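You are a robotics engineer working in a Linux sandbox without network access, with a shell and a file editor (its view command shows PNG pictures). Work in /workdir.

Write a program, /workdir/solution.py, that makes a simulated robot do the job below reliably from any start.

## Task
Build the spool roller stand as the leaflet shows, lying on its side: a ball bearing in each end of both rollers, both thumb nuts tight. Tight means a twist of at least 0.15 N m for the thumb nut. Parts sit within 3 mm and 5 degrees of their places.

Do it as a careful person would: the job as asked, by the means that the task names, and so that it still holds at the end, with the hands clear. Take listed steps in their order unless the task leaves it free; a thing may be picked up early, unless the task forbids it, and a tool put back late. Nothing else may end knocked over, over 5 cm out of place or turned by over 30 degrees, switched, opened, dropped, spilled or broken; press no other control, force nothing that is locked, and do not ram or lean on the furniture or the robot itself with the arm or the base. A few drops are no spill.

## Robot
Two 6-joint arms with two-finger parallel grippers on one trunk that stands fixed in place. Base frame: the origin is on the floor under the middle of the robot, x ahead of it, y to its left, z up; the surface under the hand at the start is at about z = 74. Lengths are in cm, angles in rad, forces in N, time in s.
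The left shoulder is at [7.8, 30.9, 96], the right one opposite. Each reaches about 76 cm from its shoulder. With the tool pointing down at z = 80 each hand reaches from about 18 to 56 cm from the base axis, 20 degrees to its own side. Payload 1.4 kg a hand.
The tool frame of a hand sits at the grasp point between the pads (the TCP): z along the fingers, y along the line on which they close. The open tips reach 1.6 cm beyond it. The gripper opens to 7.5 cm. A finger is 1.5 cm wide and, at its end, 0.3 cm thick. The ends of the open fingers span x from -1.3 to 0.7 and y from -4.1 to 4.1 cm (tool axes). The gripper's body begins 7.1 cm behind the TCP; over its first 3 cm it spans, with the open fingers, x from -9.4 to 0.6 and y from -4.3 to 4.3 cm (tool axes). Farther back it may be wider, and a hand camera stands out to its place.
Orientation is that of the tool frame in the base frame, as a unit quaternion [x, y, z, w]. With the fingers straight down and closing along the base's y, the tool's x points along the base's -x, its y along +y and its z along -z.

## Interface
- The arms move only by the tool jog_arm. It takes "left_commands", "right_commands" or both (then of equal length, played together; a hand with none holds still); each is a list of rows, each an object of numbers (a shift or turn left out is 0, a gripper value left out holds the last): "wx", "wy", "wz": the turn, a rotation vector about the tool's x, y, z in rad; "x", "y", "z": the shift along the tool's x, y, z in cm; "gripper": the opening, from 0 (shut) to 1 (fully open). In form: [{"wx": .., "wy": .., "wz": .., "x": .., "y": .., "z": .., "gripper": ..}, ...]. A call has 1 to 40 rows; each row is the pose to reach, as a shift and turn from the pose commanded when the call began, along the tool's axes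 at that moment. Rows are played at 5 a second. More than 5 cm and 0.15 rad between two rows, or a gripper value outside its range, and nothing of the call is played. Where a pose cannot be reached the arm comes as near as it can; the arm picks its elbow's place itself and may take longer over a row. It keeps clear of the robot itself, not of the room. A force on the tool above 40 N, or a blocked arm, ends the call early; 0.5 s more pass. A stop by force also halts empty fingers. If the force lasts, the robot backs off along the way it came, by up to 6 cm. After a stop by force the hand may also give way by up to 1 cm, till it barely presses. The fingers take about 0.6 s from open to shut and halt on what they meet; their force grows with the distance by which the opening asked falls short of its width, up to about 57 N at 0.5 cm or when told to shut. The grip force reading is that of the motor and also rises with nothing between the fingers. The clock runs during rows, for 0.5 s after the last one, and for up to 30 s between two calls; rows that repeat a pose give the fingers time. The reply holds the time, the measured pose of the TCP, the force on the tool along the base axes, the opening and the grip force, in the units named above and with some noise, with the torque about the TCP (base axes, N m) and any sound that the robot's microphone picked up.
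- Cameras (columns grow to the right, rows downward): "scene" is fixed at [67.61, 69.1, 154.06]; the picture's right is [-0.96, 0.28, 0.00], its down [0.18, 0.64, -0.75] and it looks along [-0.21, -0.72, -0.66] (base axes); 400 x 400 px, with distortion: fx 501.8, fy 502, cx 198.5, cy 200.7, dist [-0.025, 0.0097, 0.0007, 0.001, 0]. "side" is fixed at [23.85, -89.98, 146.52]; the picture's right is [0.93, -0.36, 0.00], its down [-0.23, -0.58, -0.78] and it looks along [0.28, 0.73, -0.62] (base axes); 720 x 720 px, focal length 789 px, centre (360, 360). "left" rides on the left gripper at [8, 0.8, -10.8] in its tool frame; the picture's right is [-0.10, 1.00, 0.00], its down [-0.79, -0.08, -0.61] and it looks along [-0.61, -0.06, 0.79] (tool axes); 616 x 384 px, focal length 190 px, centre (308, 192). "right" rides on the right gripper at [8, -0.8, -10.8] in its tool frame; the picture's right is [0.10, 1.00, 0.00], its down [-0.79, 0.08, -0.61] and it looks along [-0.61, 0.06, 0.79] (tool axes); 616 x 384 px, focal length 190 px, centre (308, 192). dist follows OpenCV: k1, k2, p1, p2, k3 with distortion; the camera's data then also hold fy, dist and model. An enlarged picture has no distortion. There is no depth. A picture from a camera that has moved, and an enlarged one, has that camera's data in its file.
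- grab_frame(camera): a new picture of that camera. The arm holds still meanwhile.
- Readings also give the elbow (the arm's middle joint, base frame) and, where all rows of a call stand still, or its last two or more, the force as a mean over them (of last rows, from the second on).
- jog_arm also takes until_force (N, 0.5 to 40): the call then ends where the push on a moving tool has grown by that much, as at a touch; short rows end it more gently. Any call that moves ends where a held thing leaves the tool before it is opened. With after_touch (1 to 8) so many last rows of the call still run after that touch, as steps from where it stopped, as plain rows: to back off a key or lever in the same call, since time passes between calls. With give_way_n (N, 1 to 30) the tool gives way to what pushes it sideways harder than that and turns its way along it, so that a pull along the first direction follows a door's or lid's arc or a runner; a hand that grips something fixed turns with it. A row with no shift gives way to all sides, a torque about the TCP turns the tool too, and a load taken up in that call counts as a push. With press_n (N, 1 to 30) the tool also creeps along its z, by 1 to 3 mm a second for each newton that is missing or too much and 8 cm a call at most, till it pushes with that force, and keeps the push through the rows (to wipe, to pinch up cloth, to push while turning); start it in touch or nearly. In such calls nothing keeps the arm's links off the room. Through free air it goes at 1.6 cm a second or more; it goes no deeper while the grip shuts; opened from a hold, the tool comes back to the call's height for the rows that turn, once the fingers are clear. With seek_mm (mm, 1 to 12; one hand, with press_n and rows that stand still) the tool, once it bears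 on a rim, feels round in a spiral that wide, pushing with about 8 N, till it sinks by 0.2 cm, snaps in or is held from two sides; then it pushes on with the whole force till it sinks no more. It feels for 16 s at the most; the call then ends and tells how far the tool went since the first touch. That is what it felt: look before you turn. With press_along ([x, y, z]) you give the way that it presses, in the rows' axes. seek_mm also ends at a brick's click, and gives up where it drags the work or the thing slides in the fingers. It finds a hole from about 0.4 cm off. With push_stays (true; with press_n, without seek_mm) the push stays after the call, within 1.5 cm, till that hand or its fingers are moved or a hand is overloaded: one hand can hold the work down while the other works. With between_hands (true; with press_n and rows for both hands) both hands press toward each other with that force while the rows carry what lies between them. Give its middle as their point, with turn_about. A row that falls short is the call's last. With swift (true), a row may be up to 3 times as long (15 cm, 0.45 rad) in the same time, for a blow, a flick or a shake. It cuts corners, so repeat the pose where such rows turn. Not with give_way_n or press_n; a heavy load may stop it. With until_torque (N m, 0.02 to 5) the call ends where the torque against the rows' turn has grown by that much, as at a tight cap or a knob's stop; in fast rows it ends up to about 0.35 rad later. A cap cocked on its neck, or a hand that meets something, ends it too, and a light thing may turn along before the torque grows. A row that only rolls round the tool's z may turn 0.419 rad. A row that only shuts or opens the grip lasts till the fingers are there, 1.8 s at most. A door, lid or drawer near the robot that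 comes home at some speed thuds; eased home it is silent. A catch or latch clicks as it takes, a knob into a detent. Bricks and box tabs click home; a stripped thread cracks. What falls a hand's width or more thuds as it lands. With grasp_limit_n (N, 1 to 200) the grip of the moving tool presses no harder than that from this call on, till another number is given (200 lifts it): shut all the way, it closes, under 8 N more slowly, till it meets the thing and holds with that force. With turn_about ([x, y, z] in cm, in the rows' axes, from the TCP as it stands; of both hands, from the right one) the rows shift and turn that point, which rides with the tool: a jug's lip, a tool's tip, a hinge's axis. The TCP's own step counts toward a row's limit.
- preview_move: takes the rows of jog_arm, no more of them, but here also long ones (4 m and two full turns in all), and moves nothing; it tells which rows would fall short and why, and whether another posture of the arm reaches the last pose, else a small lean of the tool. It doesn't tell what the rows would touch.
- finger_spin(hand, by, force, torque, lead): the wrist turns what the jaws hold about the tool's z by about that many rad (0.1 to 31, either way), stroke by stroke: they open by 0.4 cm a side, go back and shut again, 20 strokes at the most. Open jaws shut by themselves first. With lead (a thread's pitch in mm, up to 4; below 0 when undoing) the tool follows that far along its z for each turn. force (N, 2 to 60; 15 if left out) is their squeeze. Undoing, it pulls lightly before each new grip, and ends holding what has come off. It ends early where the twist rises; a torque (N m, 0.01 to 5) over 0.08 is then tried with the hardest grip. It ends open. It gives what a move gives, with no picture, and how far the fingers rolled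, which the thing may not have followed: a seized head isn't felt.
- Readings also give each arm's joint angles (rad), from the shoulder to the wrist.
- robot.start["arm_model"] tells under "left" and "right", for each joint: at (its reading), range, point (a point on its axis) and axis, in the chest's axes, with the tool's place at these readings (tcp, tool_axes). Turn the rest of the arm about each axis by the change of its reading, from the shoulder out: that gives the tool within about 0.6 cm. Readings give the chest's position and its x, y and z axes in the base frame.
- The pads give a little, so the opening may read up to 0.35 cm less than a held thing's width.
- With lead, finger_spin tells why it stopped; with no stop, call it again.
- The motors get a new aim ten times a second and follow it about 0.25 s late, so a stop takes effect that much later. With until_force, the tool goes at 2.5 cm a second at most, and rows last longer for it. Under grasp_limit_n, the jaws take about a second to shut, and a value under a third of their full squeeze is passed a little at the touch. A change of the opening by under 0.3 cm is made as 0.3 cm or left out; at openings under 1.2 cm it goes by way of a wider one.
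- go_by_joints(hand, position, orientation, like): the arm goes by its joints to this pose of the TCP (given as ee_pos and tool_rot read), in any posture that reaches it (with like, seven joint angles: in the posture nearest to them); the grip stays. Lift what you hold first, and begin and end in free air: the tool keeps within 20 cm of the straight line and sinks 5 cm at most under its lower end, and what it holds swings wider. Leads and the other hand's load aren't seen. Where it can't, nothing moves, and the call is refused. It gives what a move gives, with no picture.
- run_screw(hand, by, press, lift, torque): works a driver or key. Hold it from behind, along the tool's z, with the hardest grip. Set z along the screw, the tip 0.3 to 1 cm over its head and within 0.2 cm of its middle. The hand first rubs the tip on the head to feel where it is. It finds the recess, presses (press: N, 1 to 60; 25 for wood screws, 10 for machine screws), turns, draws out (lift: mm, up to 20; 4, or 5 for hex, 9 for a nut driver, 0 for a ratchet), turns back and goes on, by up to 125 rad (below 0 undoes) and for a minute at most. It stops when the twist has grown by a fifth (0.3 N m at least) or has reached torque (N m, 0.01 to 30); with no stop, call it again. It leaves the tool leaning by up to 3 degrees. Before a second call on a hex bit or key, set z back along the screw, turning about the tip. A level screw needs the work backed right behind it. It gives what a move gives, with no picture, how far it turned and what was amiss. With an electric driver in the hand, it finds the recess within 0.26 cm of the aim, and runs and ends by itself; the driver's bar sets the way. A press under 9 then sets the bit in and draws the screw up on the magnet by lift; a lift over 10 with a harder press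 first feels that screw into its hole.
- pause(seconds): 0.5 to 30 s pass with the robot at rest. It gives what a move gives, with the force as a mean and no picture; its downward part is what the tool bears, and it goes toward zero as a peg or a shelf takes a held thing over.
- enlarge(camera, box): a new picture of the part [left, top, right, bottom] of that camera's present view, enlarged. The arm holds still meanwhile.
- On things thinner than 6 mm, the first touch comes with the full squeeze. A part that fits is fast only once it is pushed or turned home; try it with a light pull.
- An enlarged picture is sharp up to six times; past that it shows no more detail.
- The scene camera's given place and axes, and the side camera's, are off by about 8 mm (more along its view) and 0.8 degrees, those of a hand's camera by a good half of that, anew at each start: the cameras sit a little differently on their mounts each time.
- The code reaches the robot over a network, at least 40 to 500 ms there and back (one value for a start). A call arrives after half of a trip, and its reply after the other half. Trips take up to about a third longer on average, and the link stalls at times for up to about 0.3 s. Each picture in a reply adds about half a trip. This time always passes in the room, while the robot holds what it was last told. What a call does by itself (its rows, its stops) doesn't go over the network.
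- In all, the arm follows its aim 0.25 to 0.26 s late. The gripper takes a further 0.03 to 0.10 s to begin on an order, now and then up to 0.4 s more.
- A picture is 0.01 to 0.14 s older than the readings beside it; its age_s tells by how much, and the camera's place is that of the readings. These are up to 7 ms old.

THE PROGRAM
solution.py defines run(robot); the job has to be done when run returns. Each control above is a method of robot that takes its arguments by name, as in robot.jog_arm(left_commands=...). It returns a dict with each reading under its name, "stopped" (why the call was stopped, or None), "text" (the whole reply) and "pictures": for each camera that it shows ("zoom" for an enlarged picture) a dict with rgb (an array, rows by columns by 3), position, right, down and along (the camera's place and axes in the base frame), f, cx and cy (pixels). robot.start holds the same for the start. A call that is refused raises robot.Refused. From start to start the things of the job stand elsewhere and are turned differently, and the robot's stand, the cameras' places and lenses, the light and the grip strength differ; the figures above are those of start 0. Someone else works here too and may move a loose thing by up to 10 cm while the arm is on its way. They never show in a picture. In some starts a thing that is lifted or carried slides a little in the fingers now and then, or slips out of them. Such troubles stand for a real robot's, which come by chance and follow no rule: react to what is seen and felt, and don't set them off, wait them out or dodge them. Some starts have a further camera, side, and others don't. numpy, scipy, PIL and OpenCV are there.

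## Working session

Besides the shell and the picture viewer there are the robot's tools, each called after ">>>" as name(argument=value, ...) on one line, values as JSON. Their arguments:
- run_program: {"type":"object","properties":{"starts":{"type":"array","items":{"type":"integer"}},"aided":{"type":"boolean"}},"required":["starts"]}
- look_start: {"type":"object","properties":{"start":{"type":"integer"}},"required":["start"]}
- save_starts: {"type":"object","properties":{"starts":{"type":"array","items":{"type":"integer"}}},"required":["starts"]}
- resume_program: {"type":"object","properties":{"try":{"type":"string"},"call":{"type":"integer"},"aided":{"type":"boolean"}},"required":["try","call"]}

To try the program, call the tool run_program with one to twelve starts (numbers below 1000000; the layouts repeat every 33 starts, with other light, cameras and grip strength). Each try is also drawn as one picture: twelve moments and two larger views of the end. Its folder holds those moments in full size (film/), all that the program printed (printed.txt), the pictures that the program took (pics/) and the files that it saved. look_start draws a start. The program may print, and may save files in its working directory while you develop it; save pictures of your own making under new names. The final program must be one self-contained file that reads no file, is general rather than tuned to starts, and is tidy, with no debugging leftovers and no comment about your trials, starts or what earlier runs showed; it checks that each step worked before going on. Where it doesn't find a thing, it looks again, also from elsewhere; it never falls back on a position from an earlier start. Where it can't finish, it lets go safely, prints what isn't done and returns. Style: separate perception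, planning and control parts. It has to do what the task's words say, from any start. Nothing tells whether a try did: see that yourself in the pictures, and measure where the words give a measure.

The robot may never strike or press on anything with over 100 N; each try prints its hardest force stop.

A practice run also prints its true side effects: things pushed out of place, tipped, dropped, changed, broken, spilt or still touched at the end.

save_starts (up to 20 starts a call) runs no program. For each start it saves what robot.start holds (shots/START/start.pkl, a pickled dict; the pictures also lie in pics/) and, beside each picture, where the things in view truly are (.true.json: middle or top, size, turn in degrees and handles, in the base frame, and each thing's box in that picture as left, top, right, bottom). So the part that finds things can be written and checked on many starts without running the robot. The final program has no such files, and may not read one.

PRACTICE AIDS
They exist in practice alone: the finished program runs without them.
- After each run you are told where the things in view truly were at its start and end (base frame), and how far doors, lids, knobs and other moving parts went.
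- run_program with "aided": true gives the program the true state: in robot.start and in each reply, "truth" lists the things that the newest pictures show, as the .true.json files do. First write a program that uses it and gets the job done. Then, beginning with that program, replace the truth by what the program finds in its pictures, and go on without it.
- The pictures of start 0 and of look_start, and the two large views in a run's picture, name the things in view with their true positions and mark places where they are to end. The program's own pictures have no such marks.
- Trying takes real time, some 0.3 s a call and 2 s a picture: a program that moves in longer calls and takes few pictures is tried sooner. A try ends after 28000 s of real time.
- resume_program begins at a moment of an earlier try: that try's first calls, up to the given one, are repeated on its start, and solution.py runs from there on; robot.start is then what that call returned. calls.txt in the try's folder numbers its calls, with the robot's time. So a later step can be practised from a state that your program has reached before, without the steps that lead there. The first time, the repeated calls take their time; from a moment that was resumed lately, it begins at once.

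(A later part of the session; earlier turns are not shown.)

```bash
cd /workdir && cat src/b_zchain.py dev/ed.py dev/t_plan.py dev/pic.py dev/lay.py; grep -n "LANDED\|RESULT" runs/036_start*/log.txt | cut -c1-210
```

```text
# ======================================================================================
# Geometry: the arms
# ======================================================================================

def skew(v):
    return np.cross(np.eye(3), v)


def poses(positions, rotations):
    """Like pose, for any number of them."""
    result = np.zeros(np.shape(rotations)[:-2] + (4, 4))
    result[..., :3, :3], result[..., :3, 3], result[..., 3, 3] = rotations, positions, 1
    return result


class Chain:
    """The kinematics of one arm as its readings describe it; all methods take whole batches."""
    STRAIGHTEST = 0.52            # with a straighter elbow, the joints' friction reads as a force on the tool
    WRIST_STOP = np.pi / 2

    def __init__(self, start, hand):
        model = start["arm_model"][hand]
        chest = pose(start["chest position"], nearest_rotation(np.transpose(start["chest axes"])))
        self.used = used = [i for i, (low, high) in enumerate(model["range"]) if high > low]
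        self.home = np.array(model["at"])[used]
        self.low, self.high = np.array(model["range"])[used].T
        self.low[2] = self.STRAIGHTEST
        self.points = apply(chest, np.array(model["point"])[used])
        self.axes = unit(np.array(model["axis"])[used] @ chest[:3, :3].T)
        self.tool = chest @ pose(model["tcp"], nearest_rotation(np.transpose(model["tool_axes"])))
        self.shoulder = self.points[0]
        self.generators = np.zeros((len(used), 4, 4))
        for generator, axis, point in zip(self.generators, self.axes, self.points):
            generator[:3, :3], generator[:3, 3] = skew(axis), np.cross(point, axis)

    def links(self, joints):
        """How each link has moved from its home; the links are the first axis of the result."""
        turns = np.moveaxis(np.asarray(joints) - self.home, -1, 0)[..., None, None]
        steps = [np.eye(4) + np.sin(t) * g + (1 - np.cos(t)) * (g @ g) for t, g in zip(turns, self.generators)]
        return np.array(list(itertools.accumulate(steps, np.matmul)))

    def forward(self, joints):
        return self.links(joints)[-1] @ self.tool

    def motion(self, joints):
        """The tool's pose, and the shift and turn that each joint gives the tool's point."""
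        links = self.links(joints)
        tool = links[-1] @ self.tool
        axes = np.einsum("j...ab,jb->j...a", links[..., :3, :3], self.axes)
        points = np.einsum("j...ab,jb->j...a", links[..., :3, :3], self.points) + links[..., :3, 3]
        return tool, np.moveaxis(np.concatenate([np.cross(axes, tool[..., :3, 3] - points), axes], -1), 0, -1)

    def bearing(self, points):
        away = np.asarray(points)[..., :2] - self.shoulder[:2]
        return np.arctan2(away[..., 1], away[..., 0])

    def seed(self, targets):
        """The home posture, swung round to each target and rolled like it."""
        joints = np.tile(self.home, (len(targets), 1))
        swing = wrap(self.bearing(targets[:, :3, 3]) - self.bearing(self.tool[:3, 3]))
        joints[:, 0] += swing * np.sign(self.axes[0, 2])
        turn = np.swapaxes(self.forward(joints)[:, :3, :3], 1, 2) @ targets[:, :3, :3]
        roll = np.arctan2(turn[:, 1, 0] - turn[:, 0, 1], turn[:, 0, 0] + turn[:, 1, 1])
        joints[:, -1] = wrap(joints[:, -1] + roll * np.sign(self.axes[-1] @ self.tool[:3, 2]))
        return joints

    def inverse(self, targets, seed=None, rounds=25):
        """The joints for each target, whatever their limits, and whether they do reach it."""
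        batch = np.reshape(targets, (-1, 4, 4))
        joints = self.seed(batch) if seed is None else np.array(np.broadcast_to(seed, (len(batch), 6)))
        scale = np.array([1, 1, 1, 20, 20, 20])
        busy = np.arange(len(batch))
        for _ in range(rounds):
            tool, motion = self.motion(joints[busy])
            turn = Rotation.from_matrix(batch[busy, :3, :3] @ np.swapaxes(tool[:, :3, :3], 1, 2)).as_rotvec()
            miss = np.hstack([batch[busy, :3, 3] - tool[:, :3, 3], turn]) * scale
            off = np.abs(miss).max(1) > 1e-3
            busy, miss, motion = busy[off], miss[off], motion[off] * scale[:, None]
            if not len(busy):
                break
            back = np.swapaxes(motion, 1, 2)
            step = np.linalg.solve(back @ motion + 0.3 * np.eye(6), back @ miss[..., None])[..., 0]
            joints[busy] += step / np.maximum(1, np.abs(step).max(1, keepdims=True) / 0.4)
        shape = np.shape(targets)[:-2]
        return joints.reshape(shape + (6,)), ~np.isin(np.arange(len(batch)), busy).reshape(shape)

    def room(self, joints):
        """How far the joint that is nearest to a limit is from it."""
        return np.minimum(joints - self.low, self.high - joints).min(-1)
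def sub(path,a,b,n=1):
    path=path if '/' in path else [f for f in __import__('glob').glob('/workdir/src/*.py') if f.split('/')[-1].startswith(path)][0]
    s=open(path).read(); assert s.count(a)>=1,(path,a); open(path,'w').write(s.replace(a,b) if n==0 else s.replace(a,b,n))
def between(path,a,b,new):
    """replaces from the start of a up to (not including) b; b None = to the end"""
    path=path if '/' in path else [f for f in __import__('glob').glob('/workdir/src/*.py') if f.split('/')[-1].startswith(path)][0]
    s=open(path).read(); i=s.index(a); j=len(s) if b is None else s.index(b,i+1); open(path,'w').write(s[:i]+new+s[j:])
"""offline: plans the whole job on true layouts"""
import h as H, sol as S, numpy as np, pickle, lay, sys, time
N={'axle plate':S.AXLE_PLATE,'side plate':S.SIDE_PLATE,'cross brace':S.BRACE,'flanged roller':S.ROLLER,'ball bearing':S.BEARING,'thumb nut':S.NUT}
def world(st):
    b=S.Belief(pickle.load(open(f'/workdir/shots/{st}/start.pkl','rb'))); M=S.BenchMap(); P=S.Planner(b,M)
    T=lay.truth(st); x0=min(t['centre'][0] for t in T)-5
    M.inland=M.cells[...,0]-min(x0,24); M.bare=(M.inland>0)&(M.cells[...,0]<76)
    for t in T:
        w=S.pose((*t['centre'][:2],t['foot_top_z'][0]),S.rot_z(t['yaw']*S.DEG))
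        if t['name'] in N: b.add(N[t['name']],w,.1,.1)
        M.bare&=~np.all(np.abs(S.apply(S.inv(w),M.cells)[...,:2])<np.array(t['size'][:2])/2+.3,axis=-1)
    b.stand.shape=S.Stand()
    return b,M,P
def gone(b,M,t):
    b.remove(t)
    if t.place[2]<74.3: M.bare|=M.beneath(t.shape,t.pose,1.0)
if __name__=='__main__':
  for st in map(int,sys.argv[1:]) if sys.argv[1:] else range(33):
    t0=time.time(); b,M,P=world(st); stand=b.stand; out=[]
    for spot in P.work_spots():
        c,h,hold=P.transfer(stand,spot,(0,2),S.stand_holds(stand.shape))
        if h: M.bare|=M.beneath(stand.shape,stand.pose,1.0); stand.pose=spot; out.append(f'ax {c:.1f}'); break
    out.append(f'({stand.place[0]:.0f},{stand.place[1]:.0f},{S.heading(stand.pose)/S.DEG%180:.0f}) {P.spot_costs(stand.pose[None])[0]:.1f} |')
    for seat in S.SEATS:
        o=[(P.transfer(t,seat.goal(stand),seat.rises),t) for t in b.all(seat.shape)]
        if o:
            p,t=min(o,key=lambda x:x[0][0]); gone(b,M,t)
            if p[0]>2: out.append(f'{seat.shape.name[:4]} {p[0]:.1f}')
        stand.shape=stand.shape.plus(seat.shape,seat.pose)
    for end in S.ENDS:
        c,hold,sw=P.teamwork(stand.pose,end)
        if not sw: out.append('NO TEAM'); continue
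        seat=S.seated(S.NUT,end,9.3,.75); goal=seat.goal(stand); partner=stand.pose@hold.tool
        holds=[S.replace(x,cost=P.sweep(sw.hand,goal[:3,3],[S.tilt_of(x.tool)],partner)[0]) for x in S.HOLDS[S.NUT] if S.tilt_of(x.tool)>-.01]
        plan=lambda t:P.transfer(t,goal,seat.rises,holds,[sw.hand])
        o=[(plan(t),t) for t in b.all(S.NUT)]; r=''
        if o:
            p,t=min(o,key=lambda x:x[0][0]); r=f'nut {p[0]:.1f}'+(f'@{S.tilt_of(t.pose@p[2].tool)/S.DEG:.0f}' if p[1] else '')
            if not p[1]:
                ok=[(t,s) for t in b.all(S.NUT) for s in P.free_spots(S.NUT,(t.place+stand.place)/2) if P.transfer(t,s,(0,2))[1] and plan(S.Thing(S.NUT,s))[1]]
                r='relay'+(str(ok[0][1][:2,3]) if ok else ' FAILS')
                if ok: t=ok[0][0]
            gone(b,M,t)
        out.append(f'| {sw.hand[0]} {c:.1f} h{S.tilt_of(stand.pose@hold.tool)/S.DEG:.0f} t{sw.tilt/S.DEG:.0f} s{sw.span/S.DEG:.0f} {r}')
        stand.shape=stand.shape.plus(S.NUT,seat.pose)
    print(st,*out,f'{time.time()-t0:.0f}s',flush=True)
"""pic.py RUN START cols scale CALL... -> view/a.png (pictures taken at or just before these calls)"""
import sys,glob,re,cv2,numpy as np
def files(run,start):
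    d=f'/workdir/runs/{int(run):03d}_start{start}'
    calls=[int(l.split()[0]) for l in open(d+'/calls.txt') if re.search('enlarge|grab_frame',l) and l.split()[0].isdigit()]
    fs=sorted([f for f in glob.glob(d+'/pics/*.png') if not f.split('/')[-1].startswith('000')],key=lambda f:int(f.split('/')[-1].split('_')[0]))
    return dict(zip(calls[-len(fs):],fs))
if __name__=='__main__':
    m=files(*sys.argv[1:3]); cols=int(sys.argv[3]); sc=float(sys.argv[4]); ims=[]
    for c in sys.argv[5:]:
        k=max(k for k in m if k<=int(c)); im=cv2.imread(m[k]); h,w=int(384*sc),int(616*sc)
        s=min(h/im.shape[0],w/im.shape[1]); im=cv2.resize(im,None,fx=s,fy=s,interpolation=cv2.INTER_AREA); o=np.zeros((h,w,3),np.uint8); o[:im.shape[0],:im.shape[1]]=im[:h,:w]
        cv2.putText(o,str(k),(3,14),0,.5,(0,255,255)); ims.append(o)
    while len(ims)%cols: ims.append(ims[0]*0)
    cv2.imwrite('/workdir/view/a.png',np.vstack([np.hstack(ims[i:i+cols]) for i in range(0,len(ims),cols)]))
import sys,pickle,json; sys.path.insert(0,'/workdir/dev')
import sol as S, numpy as np, cv2
def truth(st):
    T={}
    for cam in ('scene','side','left','right'):
        try: d=json.load(open(f'/workdir/shots/{st}/pics/000_{cam}.true.json'))
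        except FileNotFoundError: continue
        for t in (d if isinstance(d,list) else d.get('things',d)): T[(t['name'],tuple(t['centre']))]=t
    return list(T.values())
if __name__=='__main__':
    ims=[]; k=2.6
    X,Y=np.meshgrid(np.arange(85,10,-1/k),np.arange(65,-65,-1/k),indexing='ij')
    for st in range(33):
        d=pickle.load(open(f'/workdir/shots/{st}/start.pkl','rb'))['pictures']['scene']
        P=S.Picture(d,np.ones(3)); px=P.project(np.stack([X,Y,X*0+74],-1)).astype(np.float32)
        im=cv2.remap(d['rgb'],px[...,0],px[...,1],cv2.INTER_LINEAR)[...,::-1].copy()
        f=lambda x,y:(int((65-y)*k),int((85-x)*k))
        for t in truth(st):
            c=np.array([[1,1],[1,-1],[-1,-1],[-1,1]])*np.array(t['size'][:2])/2@S.rot_z(t['yaw']*S.DEG)[:2,:2].T+t['centre'][:2]
            cv2.polylines(im,[np.array([f(*p) for p in c])],True,(0,0,255) if t['name']=='axle plate' else (0,255,0),1)
        for s in(1,-1): cv2.circle(im,f(6,30*s),int(45*k),(255,255,0),1)
        cv2.putText(im,str(st),(2,14),0,.5,(255,255,255),2); ims.append(im)
    ims+= [ims[0]*0]*3
    cv2.imwrite('/workdir/view/x.png',np.vstack([np.hstack(ims[i:i+6]) for i in range(0,36,6)]))
runs/036_start10/log.txt:89:  LANDED thumb nut [([38.5, -20.4, 74.7], 0, [74.0, 75.4])] stand [38.1   0.13]
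runs/036_start10/log.txt:100:  RESULT found [array([ 37.33, -20.97,  74.  ])]
runs/036_start10/log.txt:116:  LANDED bearing [([33.9, 16.8, 75.8], 47, [74.5, 77.1])] stand [38.13  0.11]
runs/036_start10/log.txt:159:  RESULT not found a bearing is nowhere to be seen
runs/036_start10/log.txt:172:  LANDED roller [([39.0, 6.0, 78.5], 0, [74.8, 82.2])] stand [38.19  0.1 ]
runs/036_start10/log.txt:279:  RESULT taken [([39.1, 5.9, 80.9], 0)]
runs/036_start10/log.txt:296:  LANDED thumb nut [([46.5, -16.0, 74.7], 0, [74.0, 75.4])] stand [38.28  0.27]
runs/036_start10/log.txt:309:  RESULT found [array([ 45.5 , -16.65,  74.  ])]
runs/036_start10/log.txt:325:  LANDED bearing [([38.3, 33.1, 74.8], 151, [73.8, 75.9]), ([33.9, 16.8, 75.8], 46, [74.6, 77.0])] stand [38.45  0.09]
runs/036_start10/log.txt:372:  RESULT not found a bearing is nowhere to be seen
runs/036_start10/log.txt:385:  LANDED side plate [([52.0, -19.6, 75.6], 0, [75.2, 76.0])] stand [38.54  0.05]
runs/036_start10/log.txt:406:  RESULT taken [([52.2, -19.6, 77.9], 0)]
runs/036_start10/log.txt:426:  LANDED roller [([45.0, 11.2, 77.7], 0, [74.0, 81.4])] stand [38.49  0.04]
runs/036_start10/log.txt:438:  RESULT found [array([44.16, 10.77, 74.  ])]
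runs/036_start10/log.txt:452:  LANDED cross brace [([30.9, -7.6, 74.4], 90, [74.0, 74.8])] stand [38.41  0.08]
runs/036_start10/log.txt:484:  RESULT taken [([52.8, -2.6, 76.6], 90)]
runs/036_start12/log.txt:94:  LANDED thumb nut [([47.6, -42.4, 74.7], 180, [74.0, 75.4])] stand [38.02 -0.09]
runs/036_start12/log.txt:110:  RESULT not found a thumb nut is nowhere to be seen
runs/036_start12/log.txt:127:  LANDED bearing [([39.1, 33.0, 74.3], 0, [74.0, 74.7])] stand [37.81 -0.25]
runs/036_start12/log.txt:142:  RESULT found [array([38.89, 33.  , 74.  ])]
runs/036_start12/log.txt:156:  LANDED roller [([51.1, 26.2, 77.7], 0, [74.0, 81.4])] stand [37.84 -0.25]
runs/036_start12/log.txt:167:  RESULT found [array([50.77, 25.87, 74.  ])]
runs/036_start12/log.txt:180:  LANDED thumb nut [([32.6, -2.0, 74.7], 0, [74.0, 75.4]), ([47.6, -42.4, 74.7], 180, [74.0, 75.4])] stand [37.8  -0.28]
runs/036_start12/log.txt:190:  RESULT found [array([31.58, -2.11, 74.  ])]
runs/036_start12/log.txt:207:  LANDED bearing [([43.4, 24.5, 74.3], 0, [74.0, 74.7])] stand [37.81 -0.27]
runs/036_start12/log.txt:220:  RESULT found [array([42.99, 24.38, 74.  ])]
runs/036_start12/log.txt:234:  LANDED side plate [([49.4, -12.8, 74.4], 180, [74.0, 74.8])] stand [37.8  -0.25]
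runs/036_start12/log.txt:245:  RESULT found [array([ 48.18, -13.31,  74.  ])]
runs/036_start12/log.txt:260:  LANDED roller [([46.9, -0.5, 75.9], 90, [73.3, 78.5])] stand [37.79 -0.25]
runs/036_start12/log.txt:310:  RESULT taken []
runs/036_start12/log.txt:330:  LANDED cross brace [([40.1, 2.1, 76.9], 90, [74.8, 79.0])] stand [37.74 -0.33]
runs/036_start12/log.txt:369:  RESULT not found a cross brace is nowhere to be seen
runs/036_start13/log.txt:105:  LANDED thumb nut [([35.7, -23.3, 74.7], 0, [74.0, 75.4])] stand [35.92 -6.07]
runs/036_start13/log.txt:116:  RESULT found [array([ 35.47, -23.05,  74.  ])]
runs/036_start13/log.txt:132:  LANDED bearing [([38.4, 23.3, 75.8], 46, [74.6, 77.0])] stand [35.89 -5.99]
runs/036_start13/log.txt:193:  RESULT not found a bearing is nowhere to be seen
runs/036_start13/log.txt:206:  LANDED roller [([36.4, -11.6, 78.5], 0, [74.8, 82.2])] stand [35.89 -6.02]
runs/036_start13/log.txt:326:  RESULT not found a roller is nowhere to be seen
runs/036_start13/log.txt:340:  LANDED thumb nut [([36.3, -20.3, 74.7], 0, [74.0, 75.4])] stand [36.   -6.09]
runs/036_start13/log.txt:351:  RESULT found [array([ 36.14, -19.85,  74.  ])]
runs/036_start13/log.txt:368:  LANDED bearing [([38.5, 23.5, 75.8], 46, [74.6, 77.0]), ([38.6, -5.5, 75.1], 0, [74.8, 75.5])] stand [36.   -6.08]
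runs/036_start13/log.txt:402:  RESULT taken [([38.6, -5.5, 77.5], 0)]
runs/036_start13/log.txt:420:  LANDED side plate [([44.9, -10.9, 74.9], 169, [74.0, 75.7])] stand [35.95 -6.16]
runs/036_start13/log.txt:475:  RESULT not found a bearing is nowhere to be seen
runs/036_start13/log.txt:690:  RESULT other a bearing is nowhere to be seen
runs/036_start13/log.txt:903:  RESULT other a bearing is nowhere to be seen
runs/036_start15/log.txt:95:  LANDED thumb nut [([35.5, -25.5, 74.7], 0, [74.0, 75.4])] stand [37.05 -4.04]
runs/036_start15/log.txt:106:  RESULT found [array([ 34.79, -26.38,  74.  ])]
runs/036_start15/log.txt:123:  LANDED bearing [([36.2, -1.0, 75.1], 0, [74.8, 75.5])] stand [36.99 -4.28]
runs/036_start15/log.txt:156:  RESULT taken [([36.2, -0.9, 77.7], 0)]
runs/036_start15/log.txt:176:  LANDED roller [([39.5, -4.1, 78.5], 0, [74.8, 82.2])] stand [37.02 -4.35]
runs/036_start15/log.txt:253:  RESULT taken [([39.6, -3.8, 80.9], 0)]
runs/036_start15/log.txt:272:  LANDED thumb nut [([33.2, -1.7, 74.7], 0, [74.0, 75.4])] stand [37.04 -4.34]
runs/036_start15/log.txt:284:  RESULT found [array([32.58, -2.42, 74.  ])]
runs/036_start15/log.txt:300:  LANDED bearing [([42.1, -7.5, 74.3], 0, [74.0, 74.7])] stand [37.12 -4.37]
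runs/036_start15/log.txt:319:  RESULT found [array([41.47, -8.34, 74.  ])]
runs/036_start15/log.txt:333:  LANDED side plate [([46.4, -18.9, 75.6], 0, [75.2, 76.0])] stand [37.1 -4.4]
runs/036_start15/log.txt:354:  RESULT taken [([46.0, -18.9, 78.0], 1)]
runs/036_start15/log.txt:377:  LANDED roller [([33.0, -14.2, 77.7], 0, [74.0, 81.4])] stand [37.06 -4.39]
runs/036_start15/log.txt:390:  RESULT found [array([ 32.26, -15.02,  74.  ])]
runs/036_start15/log.txt:403:  LANDED cross brace [([46.5, -35.5, 79.0], 0, [74.5, 83.6])] stand [37.13 -4.44]
runs/036_start15/log.txt:422:  RESULT taken [([46.6, -35.2, 81.5], 0)]
runs/036_start16/log.txt:110:  LANDED thumb nut [([41.5, -18.7, 74.7], 0, [74.0, 75.4])] stand [44.17 -1.94]
runs/036_start16/log.txt:122:  RESULT found [array([ 41.58, -18.64,  74.  ])]
runs/036_start16/log.txt:138:  LANDED bearing [([34.0, 17.1, 75.1], 0, [74.8, 75.5])] stand [44.09 -1.89]
runs/036_start16/log.txt:178:  RESULT taken [([34.4, 16.9, 77.8], 0)]
runs/036_start16/log.txt:201:  LANDED roller [([41.9, -2.0, 78.5], 0, [74.8, 82.2])] stand [44.12 -1.82]
runs/036_start16/log.txt:222:  RESULT taken [([41.9, -1.9, 80.8], 0)]
runs/036_start16/log.txt:241:  LANDED thumb nut [([42.2, -18.4, 74.7], 0, [74.0, 75.4])] stand [44.11 -1.8 ]
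runs/036_start16/log.txt:253:  RESULT found [array([ 42.31, -18.32,  74.  ])]
runs/036_start16/log.txt:267:  LANDED bearing [([45.1, -0.4, 75.1], 0, [74.8, 75.5])] stand [44.1  -1.81]
runs/036_start16/log.txt:304:  RESULT taken [([45.2, -0.1, 77.4], 0)]
runs/036_start16/log.txt:326:  LANDED side plate [([48.2, -8.1, 74.4], 0, [74.0, 74.8])] stand [44.05 -1.94]
runs/036_start16/log.txt:373:  RESULT taken [([48.0, -8.1, 76.7], 0)]
runs/036_start16/log.txt:393:  LANDED roller [([35.2, 8.2, 77.7], 0, [74.0, 81.4])] stand [42.07  1.02]
runs/036_start16/log.txt:404:  RESULT found [array([35.13,  8.33, 74.  ])]
runs/036_start16/log.txt:419:  LANDED cross brace [([41.8, -39.4, 76.3], 94, [74.0, 78.7])] stand [42.01  1.17]
runs/036_start16/log.txt:452:  RESULT not found a cross brace is nowhere to be seen
runs/036_start17/log.txt:97:  LANDED thumb nut [([39.7, -12.3, 74.7], 0, [74.0, 75.4])] stand [38.13  1.06]
runs/036_start17/log.txt:111:  RESULT found [array([ 38.61, -13.02,  74.  ])]
runs/036_start17/log.txt:129:  LANDED bearing [([38.0, 8.1, 75.1], 0, [74.8, 75.5])] stand [37.97  1.04]
runs/036_start17/log.txt:162:  RESULT taken [([38.1, 8.0, 77.9], 1)]
runs/036_start17/log.txt:185:  LANDED roller [([41.5, 15.0, 75.9], 90, [73.6, 78.2])] stand [37.83  0.92]
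runs/036_start17/log.txt:222:  RESULT taken []
runs/036_start17/log.txt:266:  LANDED thumb nut [([45.0, -12.4, 74.7], 180, [74.0, 75.4])] stand [38.39  0.88]
runs/036_start17/log.txt:298:  RESULT not found a thumb nut is nowhere to be seen
runs/036_start17/log.txt:312:  LANDED bearing [([43.3, -0.5, 75.1], 90, [73.6, 76.6])] stand [38.39  0.92]
runs/036_start17/log.txt:349:  RESULT not found a bearing is nowhere to be seen
runs/036_start17/log.txt:362:  LANDED side plate [([50.8, -13.2, 75.6], 0, [75.2, 76.0])] stand [38.42  0.88]
runs/036_start17/log.txt:380:  RESULT taken [([50.8, -13.2, 77.8], 0)]
runs/036_start17/log.txt:399:  LANDED roller [([43.1, 14.4, 77.7], 0, [74.0, 81.4])] stand [38.4   0.96]
runs/036_start17/log.txt:410:  RESULT found [array([42.19, 13.91, 74.  ])]
runs/036_start17/log.txt:425:  LANDED cross brace [([43.8, 5.1, 75.0], 96, [73.9, 76.1])] stand [38.39  1.07]
runs/036_start17/log.txt:493:  RESULT taken [([47.0, 28.4, 77.1], 91)]
runs/036_start25/log.txt:102:  LANDED thumb nut [([38.2, -0.9, 74.7], 0, [74.0, 75.4])] stand [44.19  0.78]
runs/036_start25/log.txt:115:  RESULT found [array([37.9 , -0.66, 74.  ])]
runs/036_start25/log.txt:132:  LANDED bearing [([50.6, 12.1, 74.3], 0, [74.0, 74.7])] stand [44.06  0.62]
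runs/036_start25/log.txt:149:  RESULT found [array([50.2 , 12.49, 74.  ])]
runs/036_start25/log.txt:183:  LANDED roller [([38.6, 22.9, 77.7], 0, [74.0, 81.4])] stand [43.98  0.66]
runs/036_start25/log.txt:195:  RESULT found [array([38.25, 23.31, 74.  ])]
runs/036_start25/log.txt:208:  LANDED thumb nut [([38.5, -1.4, 74.7], 0, [74.0, 75.4])] stand [43.98  0.58]
runs/036_start25/log.txt:220:  RESULT found [array([38.21, -1.11, 74.  ])]
runs/036_start25/log.txt:237:  LANDED bearing [([51.9, 28.7, 74.3], 0, [74.0, 74.7])] stand [44.02  0.6 ]
runs/036_start25/log.txt:249:  RESULT found [array([51.42, 29.15, 74.  ])]
runs/036_start25/log.txt:263:  LANDED side plate [([56.9, -17.5, 75.6], 0, [75.2, 76.0])] stand [43.94  0.6 ]
runs/036_start25/log.txt:281:  RESULT taken [([56.9, -17.5, 77.8], 0)]
runs/036_start25/log.txt:304:  LANDED roller [([40.9, 19.8, 77.7], 0, [74.0, 81.4])] stand [43.93  0.58]
runs/036_start25/log.txt:317:  RESULT found [array([40.48, 20.16, 74.  ])]
runs/036_start25/log.txt:331:  LANDED cross brace [([42.5, 5.6, 76.9], 90, [74.8, 79.0])] stand [44.05  0.69]
runs/036_start25/log.txt:373:  RESULT not found a cross brace is nowhere to be seen
runs/036_start26/log.txt:107:  LANDED thumb nut [([35.4, -23.6, 74.7], 0, [74.0, 75.4])] stand [36.9  -6.12]
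runs/036_start26/log.txt:117:  RESULT found [array([ 34.17, -23.49,  74.  ])]
runs/036_start26/log.txt:134:  LANDED bearing [([37.6, 18.6, 74.8], 152, [73.8, 75.8])] stand [36.83 -6.07]
runs/036_start26/log.txt:184:  RESULT not found a bearing is nowhere to be seen
runs/036_start26/log.txt:198:  LANDED roller [([60.6, 17.7, 75.9], 90, [73.3, 78.5])] stand [36.75 -6.05]
runs/036_start26/log.txt:219:  RESULT taken []
runs/036_start26/log.txt:239:  LANDED thumb nut [([35.5, -18.1, 74.7], 180, [74.0, 75.4])] stand [36.77 -6.  ]
runs/036_start26/log.txt:264:  RESULT not found a thumb nut is nowhere to be seen
runs/036_start26/log.txt:280:  LANDED bearing [([37.7, 18.7, 74.8], 153, [73.8, 75.8]), ([34.5, 5.6, 74.7], 23, [73.9, 75.5])] stand [36.78 -6.06]
runs/036_start26/log.txt:320:  RESULT not found a bearing is nowhere to be seen
runs/036_start26/log.txt:335:  LANDED side plate [([58.0, -23.7, 75.6], 0, [75.2, 76.0])] stand [36.78 -6.09]
runs/036_start26/log.txt:353:  RESULT taken [([58.3, -23.6, 77.8], 0)]
runs/036_start26/log.txt:374:  LANDED roller [([47.1, 5.2, 77.7], 180, [74.0, 81.4])] stand [36.79 -5.92]
runs/036_start26/log.txt:386:  RESULT found [array([46.51,  5.37, 74.  ])]
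runs/036_start26/log.txt:401:  LANDED cross brace [([47.6, -17.0, 74.4], 90, [74.0, 74.8])] stand [36.75 -5.99]
runs/036_start26/log.txt:420:  RESULT taken [([47.7, -17.1, 77.0], 90)]
```

```bash
cd /workdir && for f in runs/035_start*/log.txt runs/037_start*/log.txt; do grep -B2 "does not show in the fingers" $f | grep -E "fit|TROUBLE" | cut -c1-110 | sed "s|^|$(echo $f | cut -c6-17) |"; done | awk '{$1=$1};1' | cut -c1-120 | head -70; grep -h "TROUBLE" runs/035_start*/log.txt runs/037_start*/log.txt | sed -E 's/\[[0-9]+\]//' | cut -c1-120 | sort | uniq -c | sort -rn | head -30
```

```text
037_start213 fit 178 [250] roller 11/112 at [39.83 -0.88 75.72] d [-0.07 -0.82 -0.72] [-4.28 0.42 0. ] sd [0.08
037_start213 fit 179 [251] roller 35/112 at [38.02 2.84 75.45] d [-0.58 3.3 -0.73] [1.53 2.95 0.01] sd [0.25 2.3
037_start213 TROUBLE [251] Missing the roller does not show in the fingers < locate_load measure level_reached insert fi
037_start213 fit 180 [254] roller 11/125 at [38.5 1.53 74.97] d [-0.05 1.08 -0.28] [ 7.06 0.19 -0. ] sd [0.08
037_start213 fit 181 [255] roller 15/ 95 at [35.67 8.76 76.04] d [-0.32 8.82 0.98] [42.45 0.44 -0.16] sd [0.25
037_start213 TROUBLE [255] Missing the roller does not show in the fingers < locate_load measure level_reached insert fi
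      7   TROUBLE  Trouble no hand can take the thumb nut < relay fetch fetch fasten attempt drive run
      6   TROUBLE  Trouble the left arm did not get to its place < travel park with_both_hands recover attempt drive
      6   TROUBLE  Trouble the left arm did not get to its place < travel come_down reach_for pick
      6   TROUBLE  Trouble no hand can take the roller < relay fetch fit attempt drive run <module>
      6   TROUBLE  Trouble a thumb nut is nowhere to be seen < search restock set_out recover attempt
      6   TROUBLE  Trouble a bearing is nowhere to be seen < search restock set_out recover attempt
      3   TROUBLE  Missing the thumb nut is not where it was < locate reach_for pick fetch
      2   TROUBLE  Trouble the roller has left the fingers < check_load send follow arrive travel approach
      2   TROUBLE  Trouble the axle plate has left the fingers < check_load send follow arrive travel come_down
      2   TROUBLE  Missing the roller does not show in the fingers < locate_load measure level_reached insert fit attempt
      1   TROUBLE  Trouble the thumb nut has left the fingers < check_load send follow arrive travel park
      1   TROUBLE  Trouble the roller has left the fingers < check_load send follow slide rise pick
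      1   TROUBLE  Missing the thumb nut does not show on its axle < look wind_back run_home fasten attempt drive run
      1   TROUBLE  Missing the roller is not where it was < locate reach_for pick fetch
      1   TROUBLE  Missing the roller does not show in its seat < fit attempt drive run <module> _run_code _run_module_as_main
      1   TROUBLE  Missing the bearing does not show in its seat < fit attempt drive run <module> _run_code _run_module_as_main
      1   TROUBLE  Missing a part is not where it was < come_down reach_for pick fetch
```

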